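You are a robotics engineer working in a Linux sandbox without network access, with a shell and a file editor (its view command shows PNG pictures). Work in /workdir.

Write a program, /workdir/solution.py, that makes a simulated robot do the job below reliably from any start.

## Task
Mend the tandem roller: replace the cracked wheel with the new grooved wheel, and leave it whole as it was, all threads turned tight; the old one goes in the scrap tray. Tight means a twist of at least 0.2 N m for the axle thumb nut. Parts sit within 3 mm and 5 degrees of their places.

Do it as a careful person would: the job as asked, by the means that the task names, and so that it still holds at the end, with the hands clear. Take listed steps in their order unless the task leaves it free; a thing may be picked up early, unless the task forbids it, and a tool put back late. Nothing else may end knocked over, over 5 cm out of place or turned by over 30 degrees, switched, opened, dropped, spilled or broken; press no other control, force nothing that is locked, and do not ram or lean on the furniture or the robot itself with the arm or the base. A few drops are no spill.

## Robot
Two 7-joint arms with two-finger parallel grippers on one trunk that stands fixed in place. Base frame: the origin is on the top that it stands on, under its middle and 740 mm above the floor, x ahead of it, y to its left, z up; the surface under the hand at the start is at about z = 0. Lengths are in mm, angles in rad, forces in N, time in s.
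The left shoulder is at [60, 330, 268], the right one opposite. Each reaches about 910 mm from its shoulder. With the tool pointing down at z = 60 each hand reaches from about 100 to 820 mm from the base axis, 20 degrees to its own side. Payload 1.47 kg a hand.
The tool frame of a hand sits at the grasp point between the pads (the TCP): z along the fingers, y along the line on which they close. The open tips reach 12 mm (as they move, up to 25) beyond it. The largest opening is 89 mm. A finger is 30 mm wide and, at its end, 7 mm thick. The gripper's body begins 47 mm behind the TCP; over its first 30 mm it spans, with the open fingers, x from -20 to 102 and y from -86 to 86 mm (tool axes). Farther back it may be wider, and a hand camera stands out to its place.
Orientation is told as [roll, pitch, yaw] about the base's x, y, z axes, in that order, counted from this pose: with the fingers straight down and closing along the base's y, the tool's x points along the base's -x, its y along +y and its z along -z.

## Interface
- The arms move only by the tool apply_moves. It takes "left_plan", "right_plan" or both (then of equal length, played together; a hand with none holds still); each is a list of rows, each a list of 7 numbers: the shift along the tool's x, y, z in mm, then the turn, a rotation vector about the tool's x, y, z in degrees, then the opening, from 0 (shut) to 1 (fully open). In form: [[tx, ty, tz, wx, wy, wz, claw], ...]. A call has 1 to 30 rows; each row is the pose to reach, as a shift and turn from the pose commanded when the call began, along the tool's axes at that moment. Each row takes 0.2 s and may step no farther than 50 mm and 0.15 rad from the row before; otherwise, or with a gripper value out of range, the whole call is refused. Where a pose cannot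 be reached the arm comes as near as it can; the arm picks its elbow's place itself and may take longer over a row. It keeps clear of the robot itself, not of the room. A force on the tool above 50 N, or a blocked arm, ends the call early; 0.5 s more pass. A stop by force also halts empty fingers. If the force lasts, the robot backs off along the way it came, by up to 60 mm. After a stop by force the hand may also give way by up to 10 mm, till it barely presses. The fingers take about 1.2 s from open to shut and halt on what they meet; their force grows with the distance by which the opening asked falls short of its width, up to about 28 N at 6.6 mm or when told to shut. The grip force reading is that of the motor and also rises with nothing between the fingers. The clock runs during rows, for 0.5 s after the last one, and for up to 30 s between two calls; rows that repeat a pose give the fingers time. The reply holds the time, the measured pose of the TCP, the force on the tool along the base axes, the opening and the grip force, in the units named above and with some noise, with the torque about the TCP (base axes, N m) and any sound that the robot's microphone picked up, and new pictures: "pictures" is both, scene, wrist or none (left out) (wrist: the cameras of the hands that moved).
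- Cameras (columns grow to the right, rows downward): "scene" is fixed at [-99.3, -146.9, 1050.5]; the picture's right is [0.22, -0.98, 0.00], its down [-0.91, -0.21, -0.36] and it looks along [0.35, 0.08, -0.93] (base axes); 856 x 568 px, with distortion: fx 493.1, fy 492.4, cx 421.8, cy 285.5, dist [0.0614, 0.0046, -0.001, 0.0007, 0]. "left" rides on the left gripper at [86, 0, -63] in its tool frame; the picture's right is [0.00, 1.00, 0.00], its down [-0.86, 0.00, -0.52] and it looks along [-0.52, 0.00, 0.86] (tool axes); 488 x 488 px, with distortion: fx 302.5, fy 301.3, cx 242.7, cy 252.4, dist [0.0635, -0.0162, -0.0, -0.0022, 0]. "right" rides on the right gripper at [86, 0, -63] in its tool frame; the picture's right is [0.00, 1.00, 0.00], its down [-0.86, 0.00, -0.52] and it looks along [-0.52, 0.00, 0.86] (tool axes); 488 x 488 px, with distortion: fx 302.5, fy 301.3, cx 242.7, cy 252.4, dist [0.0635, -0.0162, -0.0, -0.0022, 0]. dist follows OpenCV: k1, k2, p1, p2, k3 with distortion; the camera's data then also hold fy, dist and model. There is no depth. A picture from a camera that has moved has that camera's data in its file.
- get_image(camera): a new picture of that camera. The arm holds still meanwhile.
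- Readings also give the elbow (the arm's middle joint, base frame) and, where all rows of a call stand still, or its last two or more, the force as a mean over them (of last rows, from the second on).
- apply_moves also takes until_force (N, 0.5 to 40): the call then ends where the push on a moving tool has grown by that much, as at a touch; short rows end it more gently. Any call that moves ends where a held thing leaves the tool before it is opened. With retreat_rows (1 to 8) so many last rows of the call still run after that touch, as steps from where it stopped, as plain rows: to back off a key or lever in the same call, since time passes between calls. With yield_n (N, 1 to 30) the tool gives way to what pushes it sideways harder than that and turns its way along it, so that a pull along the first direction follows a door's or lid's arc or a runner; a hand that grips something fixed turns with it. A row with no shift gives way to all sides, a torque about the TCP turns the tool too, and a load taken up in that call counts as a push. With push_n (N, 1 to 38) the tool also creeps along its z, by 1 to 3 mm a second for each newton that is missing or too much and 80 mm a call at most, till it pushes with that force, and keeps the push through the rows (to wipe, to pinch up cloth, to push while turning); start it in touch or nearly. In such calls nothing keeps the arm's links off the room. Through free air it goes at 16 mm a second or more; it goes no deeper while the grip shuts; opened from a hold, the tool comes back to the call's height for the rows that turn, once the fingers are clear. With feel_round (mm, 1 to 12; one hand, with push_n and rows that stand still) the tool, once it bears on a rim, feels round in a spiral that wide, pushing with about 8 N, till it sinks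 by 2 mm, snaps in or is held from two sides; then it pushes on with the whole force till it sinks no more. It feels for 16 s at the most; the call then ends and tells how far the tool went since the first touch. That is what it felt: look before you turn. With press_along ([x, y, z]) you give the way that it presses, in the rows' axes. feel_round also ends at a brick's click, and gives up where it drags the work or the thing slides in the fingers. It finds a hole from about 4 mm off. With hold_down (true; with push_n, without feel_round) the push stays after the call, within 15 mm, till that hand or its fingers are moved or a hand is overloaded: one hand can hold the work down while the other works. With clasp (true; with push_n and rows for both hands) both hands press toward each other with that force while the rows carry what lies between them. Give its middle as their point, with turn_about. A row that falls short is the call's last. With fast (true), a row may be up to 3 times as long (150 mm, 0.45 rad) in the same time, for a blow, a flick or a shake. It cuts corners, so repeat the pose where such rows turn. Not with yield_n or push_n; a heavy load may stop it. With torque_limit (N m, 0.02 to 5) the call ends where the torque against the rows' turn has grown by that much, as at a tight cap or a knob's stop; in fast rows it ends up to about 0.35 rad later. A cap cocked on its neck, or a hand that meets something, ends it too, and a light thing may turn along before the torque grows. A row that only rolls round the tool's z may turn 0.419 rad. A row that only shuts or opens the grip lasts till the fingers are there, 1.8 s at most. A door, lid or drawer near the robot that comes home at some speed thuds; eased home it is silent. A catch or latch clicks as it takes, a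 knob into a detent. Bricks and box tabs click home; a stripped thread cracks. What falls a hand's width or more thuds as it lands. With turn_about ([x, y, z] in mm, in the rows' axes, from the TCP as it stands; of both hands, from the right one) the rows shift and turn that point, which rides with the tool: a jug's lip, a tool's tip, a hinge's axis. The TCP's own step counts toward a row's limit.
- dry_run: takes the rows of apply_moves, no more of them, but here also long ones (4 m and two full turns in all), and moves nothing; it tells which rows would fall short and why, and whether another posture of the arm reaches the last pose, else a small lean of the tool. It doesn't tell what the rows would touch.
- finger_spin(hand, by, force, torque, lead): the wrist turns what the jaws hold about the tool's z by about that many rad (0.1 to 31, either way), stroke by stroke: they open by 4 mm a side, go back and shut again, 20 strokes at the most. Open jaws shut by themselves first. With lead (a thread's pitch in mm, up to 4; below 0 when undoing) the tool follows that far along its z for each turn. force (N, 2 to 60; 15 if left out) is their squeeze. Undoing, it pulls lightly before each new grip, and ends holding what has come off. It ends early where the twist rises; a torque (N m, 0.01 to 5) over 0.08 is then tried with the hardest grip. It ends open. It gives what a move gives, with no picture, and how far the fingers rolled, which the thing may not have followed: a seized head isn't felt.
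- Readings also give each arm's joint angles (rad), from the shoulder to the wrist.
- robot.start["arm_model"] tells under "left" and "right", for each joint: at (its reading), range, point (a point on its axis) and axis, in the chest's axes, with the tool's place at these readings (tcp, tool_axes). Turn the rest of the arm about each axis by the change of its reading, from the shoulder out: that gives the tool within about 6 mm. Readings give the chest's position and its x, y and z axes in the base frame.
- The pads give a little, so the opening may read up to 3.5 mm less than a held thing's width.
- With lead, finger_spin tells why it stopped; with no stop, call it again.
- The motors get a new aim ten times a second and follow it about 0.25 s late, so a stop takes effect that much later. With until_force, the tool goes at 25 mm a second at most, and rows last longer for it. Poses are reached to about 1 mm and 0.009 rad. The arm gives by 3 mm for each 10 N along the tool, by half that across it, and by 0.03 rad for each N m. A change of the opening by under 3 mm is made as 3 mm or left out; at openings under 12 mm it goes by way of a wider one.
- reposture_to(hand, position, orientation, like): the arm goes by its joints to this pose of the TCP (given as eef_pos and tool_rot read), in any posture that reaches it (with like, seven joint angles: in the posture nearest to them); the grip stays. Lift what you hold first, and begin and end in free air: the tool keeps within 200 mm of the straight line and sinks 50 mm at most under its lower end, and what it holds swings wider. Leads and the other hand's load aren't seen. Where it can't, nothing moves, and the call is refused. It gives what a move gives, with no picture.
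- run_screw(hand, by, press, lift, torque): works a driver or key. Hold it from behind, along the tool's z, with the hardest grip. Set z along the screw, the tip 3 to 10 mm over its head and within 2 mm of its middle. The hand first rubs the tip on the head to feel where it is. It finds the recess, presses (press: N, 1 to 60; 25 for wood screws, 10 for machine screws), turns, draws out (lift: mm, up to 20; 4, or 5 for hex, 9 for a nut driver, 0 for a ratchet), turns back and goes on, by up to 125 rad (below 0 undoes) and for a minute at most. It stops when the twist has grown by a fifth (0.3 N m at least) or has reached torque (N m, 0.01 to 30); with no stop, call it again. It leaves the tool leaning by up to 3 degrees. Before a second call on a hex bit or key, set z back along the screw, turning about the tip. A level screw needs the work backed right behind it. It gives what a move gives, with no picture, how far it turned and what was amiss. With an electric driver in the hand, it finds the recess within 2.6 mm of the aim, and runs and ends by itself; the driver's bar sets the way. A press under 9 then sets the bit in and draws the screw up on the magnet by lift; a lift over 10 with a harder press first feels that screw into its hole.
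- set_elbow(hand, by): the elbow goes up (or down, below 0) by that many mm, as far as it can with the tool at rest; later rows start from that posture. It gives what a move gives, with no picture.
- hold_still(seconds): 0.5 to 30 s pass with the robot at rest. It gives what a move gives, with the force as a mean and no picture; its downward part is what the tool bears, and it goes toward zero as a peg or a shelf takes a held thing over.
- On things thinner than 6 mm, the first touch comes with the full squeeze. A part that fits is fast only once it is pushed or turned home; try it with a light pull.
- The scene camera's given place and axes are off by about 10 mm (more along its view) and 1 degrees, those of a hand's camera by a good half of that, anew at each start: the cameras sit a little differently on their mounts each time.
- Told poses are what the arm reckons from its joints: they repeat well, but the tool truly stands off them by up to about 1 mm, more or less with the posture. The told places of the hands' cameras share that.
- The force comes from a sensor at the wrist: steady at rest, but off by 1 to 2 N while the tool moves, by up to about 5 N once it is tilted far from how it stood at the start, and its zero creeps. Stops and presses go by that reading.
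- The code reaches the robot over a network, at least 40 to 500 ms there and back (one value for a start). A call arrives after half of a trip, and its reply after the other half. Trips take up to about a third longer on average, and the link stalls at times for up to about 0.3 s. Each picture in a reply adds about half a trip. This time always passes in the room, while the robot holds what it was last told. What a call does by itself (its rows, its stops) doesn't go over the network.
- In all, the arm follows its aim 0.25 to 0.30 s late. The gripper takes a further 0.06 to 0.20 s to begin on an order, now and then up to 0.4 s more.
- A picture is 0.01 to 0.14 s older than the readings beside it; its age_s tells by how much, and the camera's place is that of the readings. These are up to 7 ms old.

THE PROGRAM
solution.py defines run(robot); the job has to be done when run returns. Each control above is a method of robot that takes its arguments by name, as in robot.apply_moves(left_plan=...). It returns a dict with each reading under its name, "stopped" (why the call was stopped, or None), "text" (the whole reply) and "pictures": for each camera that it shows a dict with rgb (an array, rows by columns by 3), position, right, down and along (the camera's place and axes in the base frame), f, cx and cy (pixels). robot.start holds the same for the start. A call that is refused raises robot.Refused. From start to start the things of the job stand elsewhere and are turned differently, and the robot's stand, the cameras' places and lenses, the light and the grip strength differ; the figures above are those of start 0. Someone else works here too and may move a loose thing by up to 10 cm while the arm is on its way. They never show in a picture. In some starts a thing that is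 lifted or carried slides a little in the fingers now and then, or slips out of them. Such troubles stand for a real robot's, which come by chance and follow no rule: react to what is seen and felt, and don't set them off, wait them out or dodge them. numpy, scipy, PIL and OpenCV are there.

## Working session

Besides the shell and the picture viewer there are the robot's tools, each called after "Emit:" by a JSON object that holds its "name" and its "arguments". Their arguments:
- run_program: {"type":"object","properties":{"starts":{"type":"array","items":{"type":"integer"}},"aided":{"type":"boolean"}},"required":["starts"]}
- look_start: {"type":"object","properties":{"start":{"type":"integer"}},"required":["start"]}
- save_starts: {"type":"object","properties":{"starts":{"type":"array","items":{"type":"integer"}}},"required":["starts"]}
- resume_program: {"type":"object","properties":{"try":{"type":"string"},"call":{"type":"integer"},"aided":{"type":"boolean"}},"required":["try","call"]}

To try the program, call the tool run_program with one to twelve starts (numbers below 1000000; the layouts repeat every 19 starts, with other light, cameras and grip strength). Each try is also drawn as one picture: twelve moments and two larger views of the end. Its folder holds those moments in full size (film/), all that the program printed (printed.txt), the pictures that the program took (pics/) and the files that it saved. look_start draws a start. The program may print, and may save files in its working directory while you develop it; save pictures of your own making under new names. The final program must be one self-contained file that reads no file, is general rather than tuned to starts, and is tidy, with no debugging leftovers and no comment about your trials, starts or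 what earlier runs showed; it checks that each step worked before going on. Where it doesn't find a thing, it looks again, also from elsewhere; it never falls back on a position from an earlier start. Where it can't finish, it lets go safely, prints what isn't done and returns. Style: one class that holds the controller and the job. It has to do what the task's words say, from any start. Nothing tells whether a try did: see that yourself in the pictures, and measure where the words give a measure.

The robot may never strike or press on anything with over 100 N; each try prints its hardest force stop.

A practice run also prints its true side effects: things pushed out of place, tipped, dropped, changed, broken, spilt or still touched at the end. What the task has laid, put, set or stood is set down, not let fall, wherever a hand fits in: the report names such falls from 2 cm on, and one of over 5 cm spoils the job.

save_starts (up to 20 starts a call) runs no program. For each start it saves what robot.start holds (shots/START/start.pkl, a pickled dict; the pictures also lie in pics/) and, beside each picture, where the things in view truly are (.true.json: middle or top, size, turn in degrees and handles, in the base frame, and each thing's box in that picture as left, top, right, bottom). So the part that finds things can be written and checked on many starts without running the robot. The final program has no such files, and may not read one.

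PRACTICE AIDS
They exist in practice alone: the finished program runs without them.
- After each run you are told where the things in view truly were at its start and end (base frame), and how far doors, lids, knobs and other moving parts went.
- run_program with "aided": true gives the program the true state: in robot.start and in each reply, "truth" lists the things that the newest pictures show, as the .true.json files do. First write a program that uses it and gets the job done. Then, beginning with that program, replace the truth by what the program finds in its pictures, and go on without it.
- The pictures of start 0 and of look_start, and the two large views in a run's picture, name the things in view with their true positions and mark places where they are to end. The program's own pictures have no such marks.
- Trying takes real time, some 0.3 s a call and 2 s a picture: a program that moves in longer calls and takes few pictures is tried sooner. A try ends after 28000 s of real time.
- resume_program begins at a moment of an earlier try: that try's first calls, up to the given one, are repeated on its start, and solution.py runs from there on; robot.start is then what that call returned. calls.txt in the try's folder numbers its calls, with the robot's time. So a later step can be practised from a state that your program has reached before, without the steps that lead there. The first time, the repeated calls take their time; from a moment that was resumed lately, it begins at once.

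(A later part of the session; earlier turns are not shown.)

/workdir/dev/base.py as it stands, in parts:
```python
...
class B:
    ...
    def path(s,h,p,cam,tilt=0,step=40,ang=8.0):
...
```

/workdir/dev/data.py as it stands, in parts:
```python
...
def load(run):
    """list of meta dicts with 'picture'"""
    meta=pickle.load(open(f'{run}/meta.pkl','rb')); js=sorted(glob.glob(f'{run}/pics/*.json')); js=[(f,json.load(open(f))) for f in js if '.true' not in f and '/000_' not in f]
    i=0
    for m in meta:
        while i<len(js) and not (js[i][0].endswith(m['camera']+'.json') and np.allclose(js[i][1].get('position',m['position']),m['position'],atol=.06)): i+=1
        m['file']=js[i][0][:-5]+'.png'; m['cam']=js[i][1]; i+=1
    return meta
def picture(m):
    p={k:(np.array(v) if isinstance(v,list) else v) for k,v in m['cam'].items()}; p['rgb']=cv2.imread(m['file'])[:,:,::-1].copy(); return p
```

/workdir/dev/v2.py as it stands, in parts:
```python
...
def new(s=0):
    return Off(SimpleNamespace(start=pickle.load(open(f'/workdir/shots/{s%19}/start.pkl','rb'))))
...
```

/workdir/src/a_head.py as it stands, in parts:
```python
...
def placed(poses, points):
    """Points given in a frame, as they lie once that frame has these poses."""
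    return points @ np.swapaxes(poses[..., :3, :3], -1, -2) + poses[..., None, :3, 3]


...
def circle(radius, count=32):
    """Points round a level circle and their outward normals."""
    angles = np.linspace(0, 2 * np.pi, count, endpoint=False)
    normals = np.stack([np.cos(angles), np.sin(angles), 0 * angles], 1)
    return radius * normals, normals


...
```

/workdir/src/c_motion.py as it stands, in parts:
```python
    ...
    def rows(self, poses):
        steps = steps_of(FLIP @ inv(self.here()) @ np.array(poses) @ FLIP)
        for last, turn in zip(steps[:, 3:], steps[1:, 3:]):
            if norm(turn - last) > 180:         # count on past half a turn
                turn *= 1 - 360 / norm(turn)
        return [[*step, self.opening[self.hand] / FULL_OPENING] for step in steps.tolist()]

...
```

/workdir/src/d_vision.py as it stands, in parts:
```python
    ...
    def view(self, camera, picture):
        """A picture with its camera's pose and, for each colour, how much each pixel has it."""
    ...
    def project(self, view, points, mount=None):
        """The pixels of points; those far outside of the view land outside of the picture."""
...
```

```bash
cd /workdir; grep -n -i "force\b\|stop" runs/027_start10/log.txt | grep -v "stopped=None" | head -40; ls runs/027_start10; head -c 1500 runs/027_start10/log.txt
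```

```text
150:142 232.4 apply_ feel<lay<park<step_with r [294.8, -9.6, 26.6] yaw 89.8 lean 0.2 F [-0.2, -0.6, 0.2] Tz 0.01 w 26.7 g 20.4 q [1.3, 0.2, -0.3, 2.5, 0.1, 0.5, -0.7] stopped in row 10 (right hand): the force on the tool changed by as much as was asked; the commanded pose now lies on the row's line, as far along as the tool got
204:192 338.9 apply_ feel<lay<park<step_with r [294.8, -288.9, 26.8] yaw 119.8 lean 0.3 F [-0.5, -0.1, 0.4] Tz 0.01 w 26.4 g 20.9 q [0.3, -0.3, -0.2, 3.1, -0.2, 0.4, -1.8] stopped in row 9 (right hand): the force on the tool changed by as much as was asked; the commanded pose now lies on the row's line, as far along as the tool got
223:207 362.3 apply_ feel<lay<park<step_with r [355.0, -149.4, 24.2] yaw 89.8 lean 0.1 F [-1.2, -0.8, 2.7] Tz -0.05 w 45.9 g 20.2 q [0.4, 0.1, 0.1, 2.7, -0.0, 0.4, -1.0] stopped in row 9 (right hand): the force on the tool changed by as much as was asked; the commanded pose now lies on the row's line, as far along as the tool got
265:240 413.6 apply_ feel<drag<approach<take r [293.6, -156.8, 37.4] yaw -92.1 lean 0.2 F [-0.2, -0.1, 0.3] Tz 0.01 w 0.0 g 16.9 q [0.2, -0.2, 0.5, 2.9, 0.2, 0.4, 2.1] stopped in row 21 (right hand): the force on the tool changed by as much as was asked; the commanded pose now lies on the row's line, as far along as the tool got
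300:268 470.2 apply_ feel<lay<park<step_with r [375.0, -151.3, 24.1] yaw -90.0 lean 0.0 F [-0.5, -0.6, 1.3] Tz -0.03 w 45.9 g 20.5 q [0.1, 0.1, 0.4, 2.6, -0.1, 0.4, 2.2] stopped in row 9 (right hand): the force on the tool changed by as much as was asked; the commanded pose now lies on the row's line, as far along as the tool got
342:301 526.2 apply_ feel<drag<approach<take r [283.7, -165.2, 53.1] yaw -89.8 lean 0.1 F [0.5, -0.3, 0.5] Tz -0.01 w 0.0 g 17.3 q [0.4, -0.3, 0.3, 2.9, 0.2, 0.5, 2.1] stopped in row 19 (right hand): the force on the tool changed by as much as was asked; the commanded pose now lies on the row's line, as far along as the tool got
343:302 530.8 apply_ drag<approach<take<step_with r [317.6, -165.0, 25.0] yaw -89.9 lean 0.1 F [-0.2, 0.0, 0.5] Tz 0.0 w 0.0 g 17.2 q [0.3, -0.1, 0.3, 2.8, 0.1, 0.4, 2.1] stopped in row 18 (right hand): the force on the tool changed by as much as was asked; the commanded pose now lies on the row's line, as far along as the tool got
369:323 572.1 apply_ feel<drag<approach<take r [281.9, -164.0, 54.1] yaw -89.9 lean 0.1 F [1.4, -0.7, 0.8] Tz -0.01 w 0.0 g 16.6 q [0.3, -0.3, 0.4, 2.9, 0.2, 0.5, 2.0] stopped in row 19 (right hand): the force on the tool changed by as much as was asked; the commanded pose now lies on the row's line, as far along as the tool got
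370:324 576.7 apply_ drag<approach<take<step_with r [316.9, -163.4, 24.8] yaw -89.9 lean 0.0 F [-0.2, -0.1, 0.8] Tz 0.01 w 0.0 g 16.8 q [0.2, -0.1, 0.4, 2.8, 0.1, 0.4, 2.1] stopped in row 18 (right hand): the force on the tool changed by as much as was asked; the commanded pose now lies on the row's line, as far along as the tool got
396:345 616.9 apply_ feel<drag<approach<take r [282.0, -164.4, 54.1] yaw -89.7 lean 0.1 F [0.7, -0.5, 0.7] Tz 0.0 w 0.0 g 16.6 q [0.4, -0.3, 0.3, 2.9, 0.2, 0.5, 2.1] stopped in row 19 (right hand): the force on the tool changed by as much as was asked; the commanded pose now lies on the row's line, as far along as the tool got
397:346 621.5 apply_ drag<approach<take<step_with r [315.7, -164.3, 25.0] yaw -89.7 lean 0.1 F [0.0, -0.3, 0.7] Tz 0.01 w 0.0 g 17.0 q [0.3, -0.1, 0.3, 2.8, 0.1, 0.4, 2.1] stopped in row 18 (right hand): the force on the tool changed by as much as was asked; the commanded pose now lies on the row's line, as far along as the tool got
423:367 662.5 apply_ feel<drag<approach<take r [281.8, -164.3, 54.6] yaw -89.9 lean 0.3 F [1.7, -0.1, 1.8] Tz -0.02 w 0.0 g 15.4 q [0.2, -0.3, 0.5, 2.9, 0.3, 0.5, 2.0] stopped in row 20 (right hand): the force on the tool changed by as much as was asked; the commanded pose now lies on the row's line, as far along as the tool got
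450:389 707.7 apply_ feel<drag<approach<take r [281.9, -164.1, 54.0] yaw -89.7 lean 0.2 F [1.4, -0.4, 0.5] Tz -0.01 w 0.0 g 16.5 q [0.2, -0.3, 0.5, 2.9, 0.3, 0.5, 2.0] stopped in row 19 (right hand): the force on the tool changed by as much as was asked; the commanded pose now lies on the row's line, as far along as the tool got
451:390 712.6 apply_ drag<approach<take<step_with r [314.6, -154.7, 24.8] yaw -89.6 lean 0.2 F [0.0, -0.6, 1.4] Tz 0.01 w 0.0 g 17.3 q [0.1, -0.1, 0.6, 2.8, 0.1, 0.4, 2.1] stops so far: 1, the hardest at 84 N stopped in row 19 (right hand): the force on the tool passed its limit at 84 N (the readings are from after the stop); the commanded pose is now the measured one
453:391 714.1 apply_ jaws<back_off<transfer<remove_cracked_wheel r [316.3, -154.3, 26.7] yaw -89.7 lean 0.3 F [1.6, -0.4, 4.0] Tz 0.02 w 11.6 g 0.0 q [0.1, -0.1, 0.5, 2.8, 0.1, 0.4, 2.1] stops so far: 1, the hardest at 84 N
454:392 718.1 apply_ feel<back_off<transfer<remove_cracked_wheel r [314.7, -155.2, 87.9] yaw -89.7 lean 0.2 F [-0.1, 0.2, 0.0] Tz 0.01 w 11.9 g 0.0 q [0.2, -0.3, 0.5, 2.8, 0.2, 0.7, 2.0] stops so far: 1, the hardest at 84 N
457:395 720.3 apply_ follow<travel<views_round<locate r [278.1, -164.0, 134.7] yaw -77.7 lean 0.2 F [-0.2, 0.0, 0.0] Tz 0.01 w 81.5 g 0.0 q [0.3, -0.6, 0.4, 2.8, 0.3, 0.9, 1.8] stops so far: 1, the hardest at 84 N
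461:399 725.8 apply_ follow<travel<views_round<locate r [277.5, -165.0, 134.8] yaw 37.2 lean 0.2 F [-0.3, 0.0, 0.1] Tz 0.01 w 88.8 g 0.1 q [0.6, -0.6, 0.0, 2.8, 0.0, 0.9, -0.0] stops so far: 1, the hardest at 84 N
465:403 731.5 apply_ follow<travel<views_round<locate r [278.4, -164.9, 135.4] yaw 151.9 lean 0.2 F [-0.2, 0.0, 0.2] Tz 0.01 w 88.8 g 0.1 q [1.1, -0.6, -0.4, 2.8, -0.3, 0.9, -1.8] stops so far: 1, the hardest at 84 N
466:404 732.8 set_el travel<views_round<locate<step_with r [278.1, -165.3, 135.1] yaw 151.8 lean 0.2 F [-0.2, 0.0, 0.1] Tz 0.01 w 88.8 g 0.1 q [0.9, -0.6, -0.3, 2.8, -0.2, 0.9, -1.9] right hand out of reach, approached as far as the arm can: row 1 stops so far: 1, the hardest at 84 N
474:408 745.4 apply_ follow<travel<drag<approach r [279.3, -164.5, 108.2] yaw -60.0 lean 0.1 F [-0.2, 0.0, 0.3] Tz 0.01 w 0.0 g 17.4 q [0.2, -0.6, 0.5, 2.9, 0.4, 0.8, 1.4] stops so far: 1, the hardest at 84 N
475:409 747.4 apply_ follow<travel<drag<approach r [279.7, -164.3, 104.4] yaw -88.9 lean 0.1 F [-0.3, 0.0, 0.3] Tz 0.01 w 0.0 g 16.9 q [0.1, -0.6, 0.6, 2.9, 0.4, 0.8, 1.9] stops so far: 1, the hardest at 84 N
476:410 748.7 set_el travel<drag<approach<take r [279.6, -164.4, 104.3] yaw -88.9 lean 0.0 F [-0.2, 0.0, 0.0] Tz 0.0 w 0.0 g 17.0 q [0.3, -0.5, 0.4, 2.9, 0.3, 0.8, 2.0] right hand out of reach, approached as far as the arm can: row 1 stops so far: 1, the hardest at 84 N
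477:411 753.5 apply_ feel<drag<approach<take r [280.8, -164.4, 55.4] yaw -89.4 lean 0.2 F [1.2, -0.6, 0.7] Tz -0.01 w 0.0 g 17.2 q [0.2, -0.3, 0.5, 2.9, 0.3, 0.5, 2.0] stops so far: 1, the hardest at 84 N stopped in row 20 (right hand): the force on the tool changed by as much as was asked; the commanded pose now lies on the row's line, as far along as the tool got
478:412 758.5 apply_ drag<approach<take<step_with r [315.5, -164.9, 24.9] yaw -89.4 lean 0.2 F [-0.3, 0.0, 0.3] Tz 0.01 w 0.0 g 17.2 q [0.1, -0.1, 0.5, 2.8, 0.1, 0.4, 2.1] stops so far: 1, the hardest at 84 N stopped in row 19 (right hand): the force on the tool changed by as much as was asked; the commanded pose now lies on the row's line, as far along as the tool got
480:413 760.0 apply_ jaws<back_off<transfer<remove_cracked_wheel r [316.8, -164.4, 26.2] yaw -89.4 lean 0.2 F [1.3, 0.0, 3.1] Tz 0.0 w 11.6 g 0.1 q [0.1, -0.1, 0.5, 2.8, 0.1, 0.4, 2.1] stops so far: 1, the hardest at 84 N
481:414 764.1 apply_ feel<back_off<transfer<remove_cracked_wheel r [315.6, -164.7, 88.5] yaw -89.3 lean 0.2 F [-0.3, -0.2, 0.1] Tz 0.01 w 11.9 g 0.1 q [0.1, -0.3, 0.5, 2.8, 0.2, 0.7, 2.0] stops so far: 1, the hardest at 84 N
484:417 766.3 apply_ follow<travel<views_round<locate r [276.3, -164.7, 135.0] yaw -77.7 lean 0.3 F [-0.4, 0.3, 0.2] Tz 0.01 w 79.2 g 0.0 q [0.3, -0.6, 0.4, 2.8, 0.3, 0.9, 1.8] stops so far: 1, the hardest at 84 N
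488:421 772.0 apply_ follow<travel<views_round<locate r [276.6, -164.8, 135.1] yaw 37.4 lean 0.2 F [-0.2, 0.0, 0.3] Tz 0.01 w 88.8 g 0.1 q [0.6, -0.6, 0.0, 2.8, 0.0, 0.9, -0.0] stops so far: 1, the hardest at 84 N
492:425 777.9 apply_ follow<travel<views_round<locate r [276.7, -165.1, 134.9] yaw 152.3 lean 0.2 F [-0.2, -0.1, 0.2] Tz 0.02 w 88.8 g 0.1 q [1.0, -0.6, -0.4, 2.8, -0.3, 0.9, -1.8] stops so far: 1, the hardest at 84 N
500:429 790.3 apply_ follow<travel<drag<approach r [279.1, -165.0, 108.4] yaw -60.5 lean 0.3 F [-0.2, 0.0, 0.4] Tz 0.01 w 0.0 g 15.5 q [0.3, -0.5, 0.3, 2.9, 0.2, 0.8, 1.5] stops so far: 1, the hardest at 84 N
501:430 792.2 apply_ follow<travel<drag<approach r [279.8, -164.9, 104.1] yaw -89.6 lean 0.3 F [-0.2, 0.0, 0.3] Tz 0.01 w 0.0 g 15.2 q [0.2, -0.5, 0.4, 2.9, 0.3, 0.8, 2.0] stops so far: 1, the hardest at 84 N
502:431 797.0 apply_ feel<drag<approach<take r [281.7, -163.9, 54.4] yaw -89.6 lean 0.5 F [2.4, -0.1, 1.0] Tz -0.03 w 0.0 g 15.1 q [0.2, -0.3, 0.5, 2.9, 0.3, 0.5, 2.0] stops so far: 1, the hardest at 84 N stopped in row 19 (right hand): the force on the tool changed by as much as was asked; the commanded pose now lies on the row's line, as far along as the tool got
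503:432 801.7 apply_ drag<approach<take<step_with r [315.0, -173.8, 24.9] yaw -89.5 lean 0.3 F [-2.2, -0.4, 4.6] Tz 0.05 w 0.0 g 15.9 q [0.1, -0.1, 0.5, 2.9, 0.1, 0.4, 2.0] stops so far: 1, the hardest at 84 N
505:433 803.6 apply_ jaws<back_off<transfer<remove_cracked_wheel r [316.5, -173.5, 26.5] yaw -89.5 lean 0.5 F [1.3, -0.9, 4.2] Tz 0.03 w 11.6 g 0.1 q [0.1, -0.1, 0.5, 2.9, 0.1, 0.4, 2.0] stops so far: 1, the hardest at 84 N
506:434 807.7 apply_ feel<back_off<transfer<remove_cracked_wheel r [315.0, -174.2, 87.4] yaw -89.5 lean 0.4 F [-0.3, -0.1, 0.2] Tz 0.01 w 11.9 g 0.1 q [0.1, -0.4, 0.5, 2.8, 0.3, 0.7, 1.9] stops so far: 1, the hardest at 84 N
509:437 810.0 apply_ follow<travel<views_round<locate r [276.7, -164.5, 134.6] yaw -77.9 lean 0.2 F [-0.1, -0.1, -0.3] Tz 0.01 w 77.5 g 0.0 q [0.3, -0.6, 0.4, 2.8, 0.3, 0.9, 1.8] stops so far: 1, the hardest at 84 N
513:441 815.6 apply_ follow<travel<views_round<locate r [277.1, -164.6, 135.2] yaw 37.5 lean 0.1 F [-0.2, -0.2, 0.2] Tz 0.02 w 88.8 g 0.0 q [0.6, -0.6, 0.0, 2.8, 0.0, 0.9, -0.0] stops so far: 1, the hardest at 84 N
517:445 821.2 apply_ follow<travel<views_round<locate r [276.7, -164.5, 134.9] yaw 152.3 lean 0.1 F [-0.2, -0.3, 0.1] Tz 0.02 w 88.8 g 0.0 q [1.0, -0.6, -0.4, 2.8, -0.3, 0.9, -1.8] stops so far: 1, the hardest at 84 N
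525:449 833.7 apply_ follow<travel<drag<approach r [278.4, -165.5, 108.1] yaw -60.7 lean 0.1 F [-0.2, -0.2, 0.2] Tz 0.01 w 0.0 g 17.1 q [0.4, -0.5, 0.3, 2.9, 0.2, 0.8, 1.5] stops so far: 1, the hardest at 84 N
calls.txt
film
film.png
log.txt
meta.pkl
pics
printed.txt
solution.py
1 0 dry first_short<rise<get_ready<survey left hand would fall short: row 11, 12 (row 11: the arm is stretched; short by 20.0 mm and 0.0 rad; no clear posture reaches the last pose from here; it does with the tool turned by [-0.524, 0.0, 0.0]
2 3.0 apply_ follow<rise<get_ready<survey l [462.1, -22.4, 446.2] yaw 180.0 lean 0.0 F [0.0, 0.2, 0.0] Tz 0.0 w 88.8 g 0.1 q [0.6, 0.4, 0.2, 0.9, -0.1, 1.8, -2.4]
3 5.4 apply_ roll<get_ready<survey<mend l [461.9, -22.8, 446.7] yaw -43.8 lean 0.1 F [0.0, -0.1, 0.0] Tz 0.01 w 88.8 g 0.1 q [0.7, 0.4, -0.0, 0.9, 0.0, 1.9, -0.0]
4 5.4 dry first_short<route<travel<get_ready
5 9.4 apply_ follow<travel<get_ready<survey l [472.1, 330.1, 508.6] yaw -0.2 lean 0.2 F [0.2, -0.1, 0.2] Tz 0.01 w 88.8 g 0.1 q [0.3, -0.0, -0.3, 1.2, -0.0, 1.9, 0.0]
6 10.9 repost take_posture<get_ready<survey<mend l [472.1, 330.0, 509.4] yaw -0.3 lean 0.2 F [-0.1, 0.0, 0.2] Tz 0.0 w 88.8 g 0.0 q [0.3, -0.0, -0.3, 1.2, -0.0, 1.9, 0.0]
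7 10.9 dry first_short<rise<get_ready<survey
8 14.7 apply_ follow<rise<get_ready<survey r [437.7, -467.5, 482.9] yaw -179.9 lean 0.2 F [-0.2, -0.1, 0.0] Tz -0.01 w 88.8 g 0.0 q [-1.1, -0.2, 0.7, 1.4, 0.1, 1.8, 2.7]
9 17.2 apply_ roll<get_ready<survey<mend r [438.5, -467.6, 482.5] yaw -25.4 lean 0.0 F [0.1, 0.2, 0.0] Tz 0.0 w 88.8 g 0.1 q [-0.9, -0.1, 0.5, 1.4, 0.1, 1.8, 0.0]
10 17.2 dry first_short<route<travel<get_ready
11 19.7 apply_ follow<travel<get_ready<survey r [471.5, -330.3, 508.9] yaw 0.1 lean 0.2 F [-0.1, -0.1, 0.0] Tz -0.01 w 88.8
```

```bash
cd /workdir; sed -n '/def nudge/,/def approach/p' /tmp/src_023/e_job.py; for r in 14 2 37; do echo == $r; grep "##" runs/027_start$r/log.txt | grep -E "DROP|located|TROUBLE|odd|FAILED" | cut -c1-170 | tail -32; done
```

```text
    def nudge(self, part):
        """With shut fingers, push a part that cannot be gripped toward the open bench."""
        body = placed(part.pose, part.shape.body)
        options = []
        for way in pose(*body.mean(0)[:2], 0, np.arange(0, 360, 15)):
            ahead = placed(inv(way), body)
            along, _, z = ahead[np.abs(ahead[:, 1]) < 15].T
            moved = placed(way @ pose(30) @ inv(way), body)
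            cost = (self.random.uniform(0, 5) + 2 * np.sum(self.depth_in(moved, 0.1, part) > 2)
                    + 0.2 * (apart(way, self.roller) - apart(way @ pose(30), self.roller)))
            for yaw in (-90, 90):
                path = way @ pose(along.min() + np.array([-13, 0, 13, 26]), 0, tip_depth(0), yaw)
                rise = max(self.overlap(path, 0, 3, part).max(), 0) + 2.5
                contact = z[along < along.min() + 8].max() - rise
                if contact > 3:
                    options.append((cost - min(contact, 8), 0, list(raised(path, rise))))
        path = self.cheapest(options)
        if path:
            self.travel(raised(path[0], 60))
            part.place = 'lost'
            if not self.feel(path[0], 6, step=4):
                self.feel(path[-1], 8)
                self.feel(path[0], 8)

    def approach(self, part):
== 14
318 527.7 ## TROUBLE cover the hand cannot get at it
332 546.4 ## located astray <310.1 15.0 0.0 y7.3 l0.0>
333 546.4 ## odd [<310.1 15.0 29.2 y-82.7 l0.0>, <292.7 10.4 29.2 y-82.7 l0.0>, <275.3 5.7 29.2 y-82.7 l0.0>] 0 23.25
338 569.6 ## TROUBLE cover the hand cannot get at it
352 588.2 ## located astray <275.3 8.2 0.0 y5.0 l0.0>
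353 588.2 ## odd [<230.5 4.3 24.3 y-175.0 l0.0>] 60.00 13.72
383 649.2 ## DROP cover <10.8 40.3 82.0 y-6.9 l0.0>
397 666.4 ## located astray <370.3 -8.2 2.8 y1.2 l2.5>
398 666.4 ## odd [<370.1 -8.2 32.0 y1.2 l0.0>, <385.7 0.8 32.0 y1.2 l0.0>, <401.3 9.8 32.0 y1.2 l0.0>] 0 15.01
402 686.3 ## TROUBLE cover the hand cannot get at it
416 705.0 ## located astray <375.6 -8.5 3.0 y0.6 l2.8>
417 705.0 ## odd [<375.4 -8.5 32.2 y0.6 l0.0>, <392.8 -3.8 32.2 y0.6 l0.0>, <410.2 0.8 32.2 y0.6 l0.0>] 0 13.89
421 723.0 ## TROUBLE cover the hand cannot get at it
435 741.5 ## located astray <382.9 -11.0 3.3 y-0.0 l4.9>
436 741.5 ## odd [<382.7 -10.7 32.6 y-0.0 l0.0>, <400.1 -6.0 32.6 y-0.0 l0.0>, <417.5 -1.4 32.6 y-0.0 l0.0>] 0 14.85
440 759.5 ## TROUBLE cover the hand cannot get at it
454 778.1 ## located astray <382.6 -10.5 3.1 y-0.3 l4.7>
455 778.1 ## odd [<382.5 -10.2 32.3 y-0.3 l0.0>, <398.1 -1.2 32.3 y-0.3 l0.0>, <413.7 7.8 32.3 y-0.3 l0.0>] 0 13.69
459 795.9 ## TROUBLE cover the hand cannot get at it
473 814.4 ## located astray <382.8 -10.3 2.9 y-0.4 l4.1>
474 814.4 ## odd [<382.6 -10.0 32.1 y-0.4 l0.0>, <400.0 -5.3 32.1 y-0.4 l0.0>, <417.4 -0.7 32.1 y-0.4 l0.0>] 0 14.03
478 834.5 ## TROUBLE cover the hand cannot get at it
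492 853.5 ## located astray <382.8 -11.0 3.1 y-0.1 l4.0>
493 853.5 ## odd [<382.6 -10.8 32.4 y-0.1 l0.0>, <400.0 -6.1 32.4 y-0.1 l0.0>, <417.4 -1.5 32.4 y-0.1 l0.0>] 0 13.86
497 871.4 ## TROUBLE cover the hand cannot get at it
511 890.1 ## located astray <382.5 -10.7 3.2 y-0.7 l4.5>
512 890.1 ## odd [<382.4 -10.4 32.5 y-0.7 l0.0>, <399.8 -5.7 32.5 y-0.7 l0.0>, <417.1 -1.0 32.5 y-0.7 l0.0>] 0 14.57
516 907.8 ## TROUBLE cover the hand cannot get at it
530 926.0 ## located astray <382.7 -11.2 3.3 y-0.3 l4.4>
531 926.0 ## odd [<382.5 -10.9 32.5 y-0.3 l0.0>, <399.9 -6.2 32.5 y-0.3 l0.0>, <417.3 -1.6 32.5 y-0.3 l0.0>] 0 16.95
535 944.1 ## TROUBLE cover the hand cannot get at it
535 944.1 ## FAILED the cover: the hand cannot get at it
== 2
259 376.5 ## located astray <106.7 102.1 0.0 y-91.9 l0.0>
289 424.5 ## DROP cover <8.3 -3.2 82.0 y-1.7 l0.0>
305 441.8 ## located astray <138.7 92.1 0.0 y-91.7 l0.0>
306 441.8 ## odd [<138.7 92.1 29.2 y-91.7 l0.0>, <121.3 96.7 29.2 y-91.7 l0.0>, <103.9 101.4 29.2 y-91.7 l0.0>] 0 1.20
310 459.9 ## TROUBLE cover the hand cannot get at it
326 480.0 ## located astray <106.4 96.2 0.0 y-87.7 l0.0>
353 523.4 ## DROP cover <-6.0 33.9 82.0 y7.9 l0.0>
369 540.8 ## located astray <231.2 111.6 15.1 y-89.6 l43.8>
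370 540.8 ## odd [<234.2 111.6 43.1 y-89.6 l0.0>, <249.8 102.6 43.1 y-89.6 l0.0>, <265.4 93.6 43.1 y-89.6 l0.0>] 0 9.64
374 559.0 ## TROUBLE cover the hand cannot get at it
389 576.8 ## located astray <226.7 112.0 16.8 y-89.6 l48.8>
390 576.8 ## odd [<229.9 112.0 44.6 y-89.6 l0.0>, <245.5 103.0 44.6 y-89.6 l0.0>, <261.1 94.0 44.6 y-89.6 l0.0>] 0 9.92
394 594.2 ## TROUBLE cover the hand cannot get at it
409 611.7 ## located astray <226.4 110.6 17.1 y-89.8 l48.6>
410 611.7 ## odd [<229.6 110.6 44.9 y-89.8 l0.0>, <245.2 101.6 44.9 y-89.8 l0.0>, <260.8 92.6 44.9 y-89.8 l0.0>] 0 11.16
414 629.6 ## TROUBLE cover the hand cannot get at it
430 648.4 ## located astray <227.5 109.6 16.4 y-89.4 l47.2>
431 648.4 ## odd [<230.6 109.6 44.3 y-89.4 l0.0>, <246.2 100.6 44.3 y-89.4 l0.0>, <261.7 91.6 44.3 y-89.4 l0.0>] 0 9.77
435 666.5 ## TROUBLE cover the hand cannot get at it
450 684.3 ## located astray <226.8 108.6 16.5 y-89.8 l48.6>
451 684.3 ## odd [<230.0 108.6 44.3 y-89.8 l0.0>, <245.6 99.6 44.3 y-89.8 l0.0>, <261.1 90.6 44.3 y-89.8 l0.0>] 0 8.51
455 702.8 ## TROUBLE cover the hand cannot get at it
470 720.9 ## located astray <226.9 108.2 16.6 y-89.7 l48.6>
471 720.9 ## odd [<230.1 108.2 44.4 y-89.7 l0.0>, <245.6 99.2 44.4 y-89.7 l0.0>, <261.2 90.2 44.4 y-89.7 l0.0>] 0 10.01
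475 736.2 ## TROUBLE cover the hand cannot get at it
491 753.8 ## located astray <242.5 107.6 3.2 y-89.7 l10.4>
492 753.8 ## odd [<243.3 107.6 32.4 y-89.7 l0.0>, <258.8 98.6 32.4 y-89.7 l0.0>, <274.4 89.6 32.4 y-89.7 l0.0>] 0 7.87
496 770.8 ## TROUBLE cover the hand cannot get at it
510 787.3 ## located astray <243.2 103.2 3.3 y-89.9 l10.3>
511 787.3 ## odd [<244.0 103.2 32.4 y-89.9 l0.0>, <261.4 98.5 32.4 y-89.9 l0.0>, <278.8 93.9 32.4 y-89.9 l0.0>] 0 5.03
515 803.8 ## TROUBLE cover the hand cannot get at it
515 803.8 ## FAILED the cover: the hand cannot get at it
== 37
323 427.7 ## TROUBLE cover the arm finds no way there
326 432.6 ## DROP cover <-11.8 36.7 82.0 y173.8 l0.0>
341 450.3 ## located astray <233.1 255.4 14.1 y-89.4 l40.8>
342 450.3 ## odd [<235.8 255.4 42.3 y90.6 l0.0>, <253.8 255.4 42.3 y90.6 l0.0>, <271.8 255.4 42.3 y90.6 l0.0>] 0 2.09
346 468.4 ## TROUBLE cover the hand cannot get at it
360 486.8 ## located astray <230.7 253.9 14.7 y-89.9 l42.0>
361 486.8 ## odd [<233.6 253.9 42.8 y90.1 l0.0>, <251.6 253.9 42.8 y90.1 l0.0>, <269.6 253.9 42.8 y90.1 l0.0>] 0 4.22
365 504.7 ## TROUBLE cover the hand cannot get at it
379 523.1 ## located astray <229.0 252.7 15.2 y-89.8 l44.1>
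380 523.1 ## odd [<232.0 252.8 43.3 y90.2 l0.0>, <250.0 252.8 43.3 y90.2 l0.0>, <268.0 252.8 43.3 y90.2 l0.0>] 0 3.66
384 540.8 ## TROUBLE cover the hand cannot get at it
398 559.2 ## located astray <228.3 251.6 15.5 y-89.8 l45.0>
399 559.2 ## odd [<231.3 251.6 43.5 y90.2 l0.0>, <249.3 251.6 43.5 y90.2 l0.0>, <267.3 251.6 43.5 y90.2 l0.0>] 0 2.82
403 577.0 ## TROUBLE cover the hand cannot get at it
417 595.4 ## located astray <227.7 251.1 15.6 y-89.6 l45.6>
418 595.4 ## odd [<230.8 251.1 43.6 y90.4 l0.0>, <248.2 255.8 43.6 y90.4 l0.0>, <265.6 260.4 43.6 y90.4 l0.0>] 0 4.01
422 613.2 ## TROUBLE cover the hand cannot get at it
436 631.6 ## located astray <227.2 250.5 15.9 y-90.1 l46.2>
437 631.6 ## odd [<230.3 250.5 43.8 y89.9 l0.0>, <247.6 255.2 43.8 y89.9 l0.0>, <265.0 259.8 43.8 y89.9 l0.0>] 0 5.57
441 649.6 ## TROUBLE cover the hand cannot get at it
455 667.6 ## located astray <227.7 250.2 15.7 y-90.0 l45.7>
456 667.6 ## odd [<230.7 250.2 43.6 y90.0 l0.0>, <248.1 254.8 43.6 y90.0 l0.0>, <265.5 259.5 43.6 y90.0 l0.0>] 0 4.41
460 685.1 ## TROUBLE cover the hand cannot get at it
475 704.7 ## located astray <226.9 249.5 15.9 y-90.2 l46.4>
476 704.7 ## odd [<230.0 249.5 43.8 y89.8 l0.0>, <247.3 244.8 43.8 y89.8 l0.0>, <264.7 240.2 43.8 y89.8 l0.0>] 0 4.23
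480 722.4 ## TROUBLE cover the hand cannot get at it
480 722.4 ## FAILED the cover: the hand cannot get at it
```

```bash
cd /workdir; cat dev/v9.py; cat dev/x1.py; cat dev/data.py; cat runs/027_start14/printed.txt | tail -20 | cut -c1-600
```

```text
# offline: what nudge / odd_grasp would choose for a given lie (arm limits ignored but for the wrist)
import sys; sys.path.insert(0,'/workdir/dev')
from v2 import *
from solution import _fmt
class Q(Off):
    def route(s,goal,*a): return abs(s.roll_at(goal))<WRIST_LIMIT
    def travel(s,g): pass
    def feel(s,*a,**k): return False
for st,roller,hand,f in ((16,pose(550,-65,0,0),'right',pose(532,-16,19)@motion([0,0,0,-43,0,0])@pose(z=-4.25)),(0,pose(135,101,0,-90),'left',pose(195,154,7.5,-90)@motion([0,0,0,-9.5,0,0])@pose(z=-4.25))):
    m=Q(SimpleNamespace(start=pickle.load(open(f'/workdir/shots/{st}/start.pkl','rb')))); m.hand=hand; m.roller=roller
    for sh,z in ((SPACER,20),(NEW_WHEEL,6)):
        for x in (-39,39): m.add_part('x',sh,roller@pose(x,0,z))
    p=m.add_part('c',COVER,f,'astray'); print('odd',m.odd_grasp(p))
    for k in range(3): t=time.time(); m.nudge(p); print(time.time()-t)
def run(robot):
    import pickle
    t=Tap(robot); t.troubles=[]
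    rep=robot.hold_still(seconds=0.5)
    t.start=dict(rep); t.start['arm_model']={'left':{'point':[[60,330,0]]},'right':{'point':[[60,-330,0]]}}; t.start['chest position']=[0,0,268]
    m=RollerMender(t); t.ctl=m; m.hand='right'; m.opening['right']=58
    def show(tag):
        r=robot.get_image(camera='right')
        print(tag,_fmt(m.here()),m.reading('force'),[(x['name'][:6],x['centre'],x['yaw'],x['tilt']) for x in r['truth'] if x['name'] in('carriage cover','axle thumb nut')])
    def drag(at,z,d,force,mode):
        m.follow(m.line(pose(*at,90,75))); m.jaws(0)
        m.feel(pose(*at,z+25+8,75),4,step=4); m.feel(pose(*at,z+25-8,75),force)
        print('touch',_fmt(m.here()),m.reading('force'))
        goal=pose(*d)@m.here()
        if mode:
            try: s=m.play(m.line(goal,2.5),push_n=force,**mode); print(m.state['text'][-300:])
            except RuntimeError as e: s=str(e)
        else: s=m.feel(goal,12,step=4)
        print(s,_fmt(m.here()),m.reading('force'))
        m.follow(m.line(raised(m.here(),70))); m.jaws(60); show('after')
    show('before')
    drag((315,-92),8.5,(30,10),5,dict(until_force=12))
    drag((322,-85),8.5,(0,35),5,dict(yield_n=10))
    t.done()
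import glob,json,pickle,cv2,numpy as np
def load(run):
    """list of meta dicts with 'picture'"""
    meta=pickle.load(open(f'{run}/meta.pkl','rb')); js=sorted(glob.glob(f'{run}/pics/*.json')); js=[(f,json.load(open(f))) for f in js if '.true' not in f and '/000_' not in f]
    i=0
    for m in meta:
        while i<len(js) and not (js[i][0].endswith(m['camera']+'.json') and np.allclose(js[i][1].get('position',m['position']),m['position'],atol=.06)): i+=1
        m['file']=js[i][0][:-5]+'.png'; m['cam']=js[i][1]; i+=1
    return meta
def picture(m):
    p={k:(np.array(v) if isinstance(v,list) else v) for k,v in m['cam'].items()}; p['rgb']=cv2.imread(m['file'])[:,:,::-1].copy(); return p
Stopped: the cover: the hand cannot get at it. Not done: lay the cracked wheel in the scrap tray; fit the new wheel and its spacer; put the cover on and turn the nuts tight; check the mended roller
D D 298:cover:the hand cannot get at it 318:cover:the hand cannot get at it 338:cover:the hand cannot get at it D 402:cover:the hand cannot get at it 421:cover:the hand cannot get at it 440:cover:the hand cannot get at it 459:cover:the hand cannot get at it 478:cover:the hand cannot get at it 497:cover:the hand cannot get at it 516:cover:the hand cannot get at it 535:cover:the hand cannot get at it
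```

```bash
cd /workdir; cat dev/v2.py | head -40; cat dev/v10.py; cat dev/show.py; grep -n "pic" runs/027_start2/log.txt | sed -n 1,60p | cut -c1-100 | tail -42
```

```text
import sys; sys.path.insert(0,'/workdir/dev'); sys.path.insert(0,'/workdir')
from data import *
from solution import *
from solution import _fmt
import pickle,time
class Off(RollerMender):
    def note(s,*a): print('  ##',*[_fmt(x) for x in a])
def new(s=0):
    return Off(SimpleNamespace(start=pickle.load(open(f'/workdir/shots/{s%19}/start.pkl','rb'))))
if __name__=='__main__':
  import v1
  for run in sys.argv[1:]:
    s=int(run.split('start')[1]); meta=load(run); m=new(s); t=v1.truth(s); print(run)
    k=[i for i,x in enumerate(meta) if x['camera']=='scene'][1]
    views=[m.view(x['camera'],picture(x)) for x in meta[11:k]]; m.hand=meta[11]['camera']
    m.roller=t['roller']@pose(8,-10,0,3); t0=time.time()
    for sp in (8,1.5,1.5): m.calibrate(views,sp)
    print(v1.err(m.roller,t['roller']),time.time()-t0)
    print([sum(m.outline_match(view, COVER, f @ pose(0, COVER_Y, COVER_Z), 3, 'bench')[0] for view in views) for f in (m.roller,m.roller@pose(yaw=180))])
    for x in meta[k+1:]:
        v=m.view(x['camera'],picture(x))
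        if apart(x['hand'],t['wheel'])<30: f=m.recognise(v,NEW_WHEEL,t['wheel']@pose(20,20),130); print('wheel',v1.err(f,t['wheel']))
        else: f=m.recognise(v,TRAY,t['tray']@pose(20,20),130); print('tray',v1.err(f,t['tray']))
# pictures + dark layer for given calls
import sys; sys.path.insert(0,'/workdir/dev')
from v2 import *; from mont import mont
run=sys.argv[1]; col=sys.argv[2]; meta=load('runs/'+run); m=new(int(run.split('start')[1])); A=[];B=[]
for n in map(int,sys.argv[3:]):
    x=[x for x in meta if x['n']>=n][0]; p=picture(x); v=m.view(x['camera'],p)
    A.append(p['rgb'][:,:,::-1].copy()); B.append(np.uint8(255*np.dstack([v.layers['bench'],v.layers[col],v.layers[col]])))
im=np.vstack([np.hstack(A),np.hstack(B)]); cv2.imwrite('v/a.png',cv2.resize(im,None,fx=.55,fy=.55,interpolation=cv2.INTER_AREA))
import cv2,numpy as np
def draw(m,view,rgb,shape,frame,layer=None,size=330,pad=1.5,dots=True):
    from solution import placed
    px=m.project(view,placed(frame,shape.points)); c=(px.min(0)+px.max(0))/2; r=max(px.max(0)-px.min(0))/2*pad; k=size/(2*r)
    A=np.float32([[k,0,size/2-k*c[0]],[0,k,size/2-k*c[1]]])
    im=cv2.warpAffine(rgb[:,:,::-1].copy(),A,(size,size),flags=cv2.INTER_CUBIC)
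    im=(255*(im/255.)**.7).astype('u1')
    for p in m.project(view,placed(frame,np.vstack([shape.top[0],shape.points[:len(shape.points)//2:2]])))[:999*dots]: cv2.circle(im,tuple(int(v) for v in (p-c)*k+size/2),1,(255,0,255),-1)
    ly=cv2.warpAffine(np.dstack([view.layers['bench']*.6,view.layers[layer or shape.colour],view.layers[layer or shape.colour]]).astype('f4'),A,(size,size))
    return im,(ly*255).astype('u1')
80:79 75.8 pic left look<look<measure_roller<mend
84:83 78.0 pic left look<look<measure_roller<mend
91:87 86.7 pic left look<look<approach<take
153:145 188.9 pic left look<look<approach<take
210:198 288.3 pic left look<look<approach<take
232:216 310.1 pic left look<look<approach<take
249:228 327.4 pic left look<look<views_round<locate
254:233 332.9 pic left look<look<views_round<locate
259:238 338.5 pic left look<look<views_round<locate
276:250 366.6 pic left look<look<views_round<locate
280:254 370.9 pic left look<look<views_round<locate
285:259 376.5 pic left look<look<views_round<locate
309:278 409.3 pic left look<look<approach<take
332:296 431.9 pic left look<look<views_round<locate
336:300 436.2 pic left look<look<views_round<locate
341:305 441.8 pic left look<look<views_round<locate
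358:317 470.1 pic left look<look<views_round<locate
362:321 474.4 pic left look<look<views_round<locate
367:326 480.0 pic left look<look<views_round<locate
392:346 512.5 pic left look<look<approach<take
411:360 531.0 pic left look<look<views_round<locate
415:364 535.4 pic left look<look<views_round<locate
420:369 540.8 pic left look<look<views_round<locate
436:380 567.1 pic left look<look<views_round<locate
440:384 571.4 pic left look<look<views_round<locate
445:389 576.8 pic left look<look<views_round<locate
461:400 602.0 pic left look<look<views_round<locate
465:404 606.4 pic left look<look<views_round<locate
470:409 611.7 pic left look<look<views_round<locate
487:421 638.7 pic left look<look<views_round<locate
491:425 643.0 pic left look<look<views_round<locate
496:430 648.4 pic left look<look<views_round<locate
512:441 674.6 pic left look<look<views_round<locate
516:445 678.9 pic left look<look<views_round<locate
521:450 684.3 pic left look<look<views_round<locate
537:461 711.1 pic left look<look<views_round<locate
541:465 715.4 pic left look<look<views_round<locate
546:470 720.9 pic left look<look<views_round<locate
563:482 744.1 pic left look<look<views_round<locate
567:486 748.4 pic left look<look<views_round<locate
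572:491 753.8 pic left look<look<views_round<locate
588:502 778.6 pic left look<look<views_round<locate
```

```bash
cd /workdir; cat > dev/v11.py <<'E'
# bird's-eye rectified crops in the roller frame: RUN z calls...
import sys; sys.path.insert(0,'/workdir/dev')
from v2 import *
run=sys.argv[1]; z=float(sys.argv[2]); meta=load('runs/'+run); m=new(int(run.split('start')[1])); A=[]
roller=[x['spot']['roller'] for x in meta if 'spot' in x][0]
k=3; u,v=np.meshgrid(np.arange(-130,130,1/k),np.arange(90,-70,-1/k))
for n in map(int,sys.argv[3:]):
    x=[x for x in meta if x['n']>=n][0]; p=picture(x); view=m.view(x['camera'],p); m.mount=x['mount']
    P=placed(roller,np.stack([u,v,0*u+z],-1).reshape(-1,3)); px=m.project(view,P).reshape(*u.shape,2).astype('f4')
    im=cv2.remap(p['rgb'][:,:,::-1].copy(),px,None,cv2.INTER_CUBIC); im=(255*(im/255.)**.7).astype('u1')
    for a in range(-120,121,10):
        for b in range(-60,81,10): cv2.circle(im,(int((a+130)*k),int((90-b)*k)),2 if a%40==0 and b%40==0 else 0,(255,0,255),-1)
    A.append(im)
while len(A)%2: A.append(A[0]*0)
cv2.imwrite('v/a.png',np.vstack([np.hstack(A[i:i+2]) for i in range(0,len(A),2)]))
E
python3 dev/v11.py 027_start2 13 296 305 482 491
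```

```text
(no output)
```

View /workdir/v/a.png

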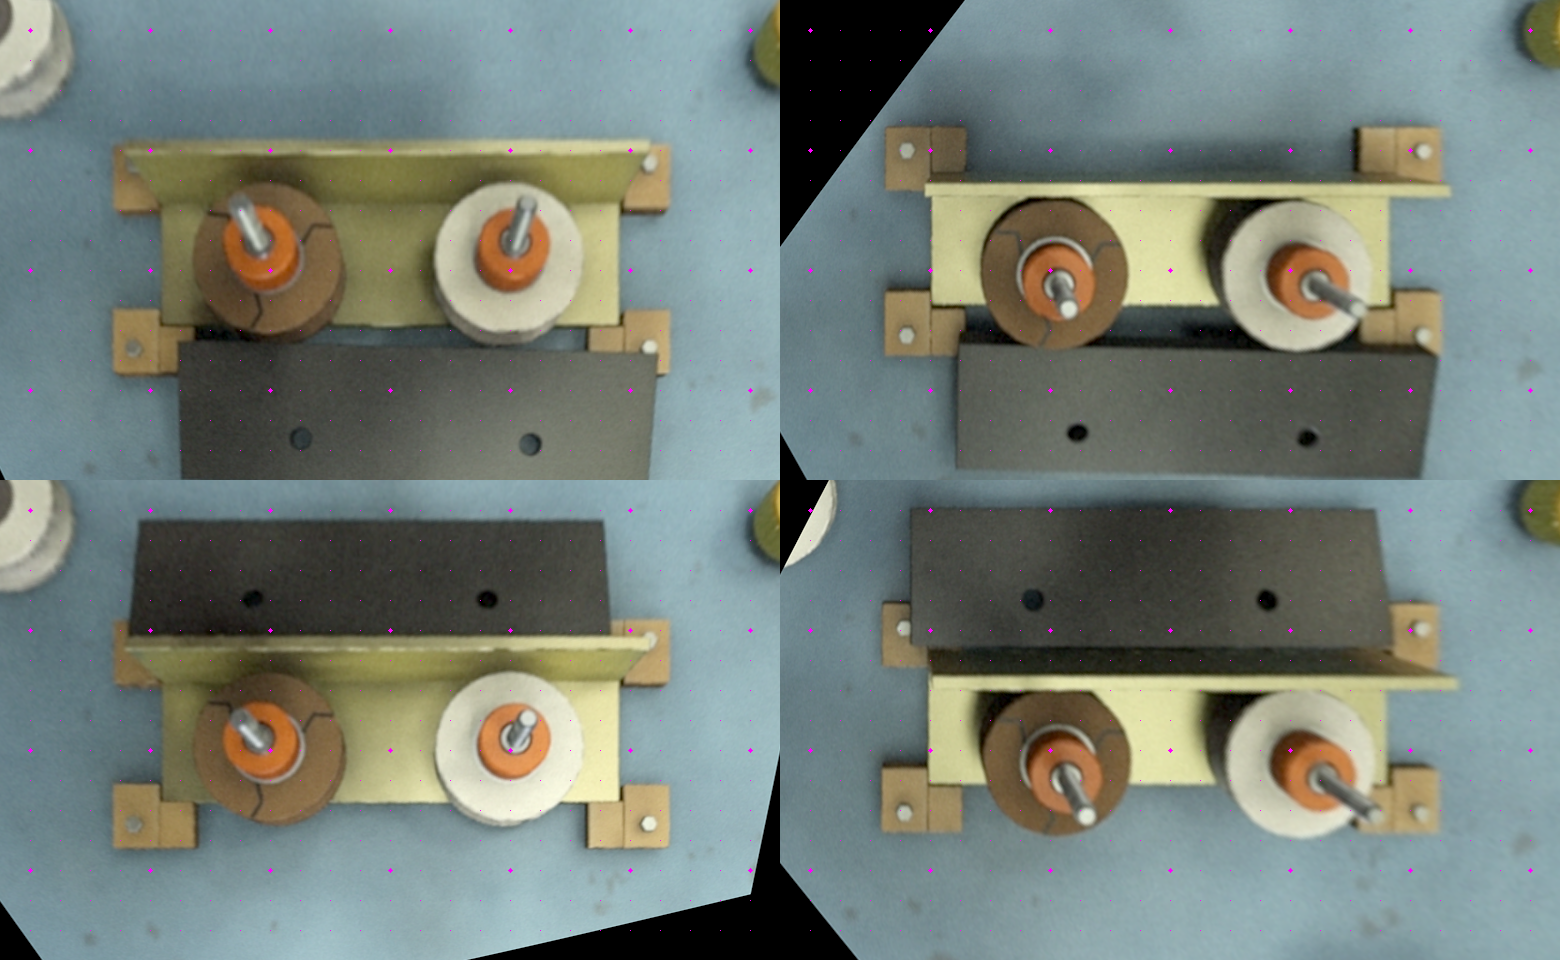

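```bash
cd /workdir; cat > dev/v12.py <<'E'
# plane sweep: height of the stops, bolts and plate
import sys; sys.path.insert(0,'/workdir/dev')
from v2 import *
run=sys.argv[1]; meta=load('runs/'+run); m=new(int(run.split('start')[1]))
roller=[x['spot']['roller'] for x in meta if 'spot' in x][0]
X=[x for x in meta if 'measure_roller' in x['where']]; m.mount=meta[-1]['mount']
V=[(m.view(x['camera'],picture(x)),picture(x)['rgb']) for x in X]
k=5; rows=[]
for (a,b,c,d) in ((55,105,-40,10),(-105,-55,10,60)):
  A=[]
  for z in (4,6,8,10,13):
    u,v=np.meshgrid(np.arange(a,b,1/k),np.arange(d,c,-1/k)); P=placed(roller,np.stack([u,v,0*u+z],-1).reshape(-1,3)); ims=[]
    for view,rgb in V:
        px=m.project(view,P).reshape(*u.shape,2).astype('f4'); ims.append(cv2.remap(rgb[:,:,::-1].copy(),px,None,cv2.INTER_CUBIC))
    im=(255*(np.mean(ims,0)/255.)**.7).astype('u1')
    for p in range(-110,111,10):
        for q in range(-60,81,10): cv2.circle(im,(int((p-a)*k),int((d-q)*k)),2 if p%40==0 and q%40==0 else 1,(255,0,255),-1)
    A.append(im)
  rows.append(np.hstack(A))
cv2.imwrite('v/a.png',np.vstack(rows))
E
python3 dev/v12.py 027_start2; python3 -c "
import json,glob
t=json.load(open(glob.glob('/workdir/shots/2/**/*scene.true.json',recursive=True)[0]))
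for x in (t if isinstance(t,list) else t.get('things',t)): print(x)" | cut -c1-220
```

```text
{'name': 'grooved wheel', 'centre': [269.0, 237.0, 7.0], 'size': [48.0, 48.0, 14.0], 'yaw': 64.0, 'tilt': 0, 'foot_top_z': [0.0, 14.0], 'box': [243, 256, 278, 289]}
{'name': 'grooved wheel', 'centre': [185.0, 61.0, 13.0], 'size': [48.0, 48.0, 14.0], 'yaw': -90.0, 'tilt': 0, 'foot_top_z': [6.0, 20.0], 'box': [376, 303, 403, 315]}
{'name': 'carriage cover', 'centre': [193.0, 100.0, 34.0], 'size': [160.0, 46.0, 8.0], 'yaw': -90.0, 'tilt': 0, 'foot_top_z': [29.0, 38.0], 'box': [302, 269, 417, 326]}
{'name': 'axle thumb nut', 'centre': [185.0, 139.0, 45.0], 'size': [27.0, 27.0, 16.0], 'yaw': -90.0, 'tilt': 0, 'foot_top_z': [37.0, 53.0], 'box': [323, 297, 343, 317]}
{'name': 'axle thumb nut', 'centre': [185.0, 61.0, 45.0], 'size': [27.0, 27.0, 16.0], 'yaw': -90.0, 'tilt': 0, 'foot_top_z': [37.0, 53.0], 'box': [377, 285, 396, 305]}
{'name': 'cracked wheel', 'centre': [185.0, 139.0, 13.0], 'size': [48.0, 48.0, 14.0], 'yaw': -90.0, 'tilt': 0, 'foot_top_z': [6.0, 20.0], 'box': [325, 316, 352, 327]}
{'name': 'scrap tray', 'top': [170.0, -200.0, 4.0], 'size': [120.0, 90.0], 'yaw': -90.0}
{'name': 'leaflet', 'centre': [517.0, 10.0, 133.0], 'size': [420.0, 193.0, 265.0], 'yaw': -89.0, 'tilt': 0, 'foot_top_z': [0.0, 265.0], 'box': [172, -5, 519, 177]}
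{'name': 'tandem roller carriage', 'centre': [193.0, 100.0, 24.0], 'size': [160.0, 46.0, 48.0], 'yaw': -90.0, 'tilt': 0, 'foot_top_z': [0.0, 49.0], 'box': [311, 293, 418, 328]}
{'name': 'scrap tray', 'centre': [170.0, -200.0, 15.0], 'size': [130.0, 100.0, 30.0], 'yaw': -90.0, 'tilt': 0, 'foot_top_z': [0.0, 30.0], 'box': [510, 222, 618, 310]}
```

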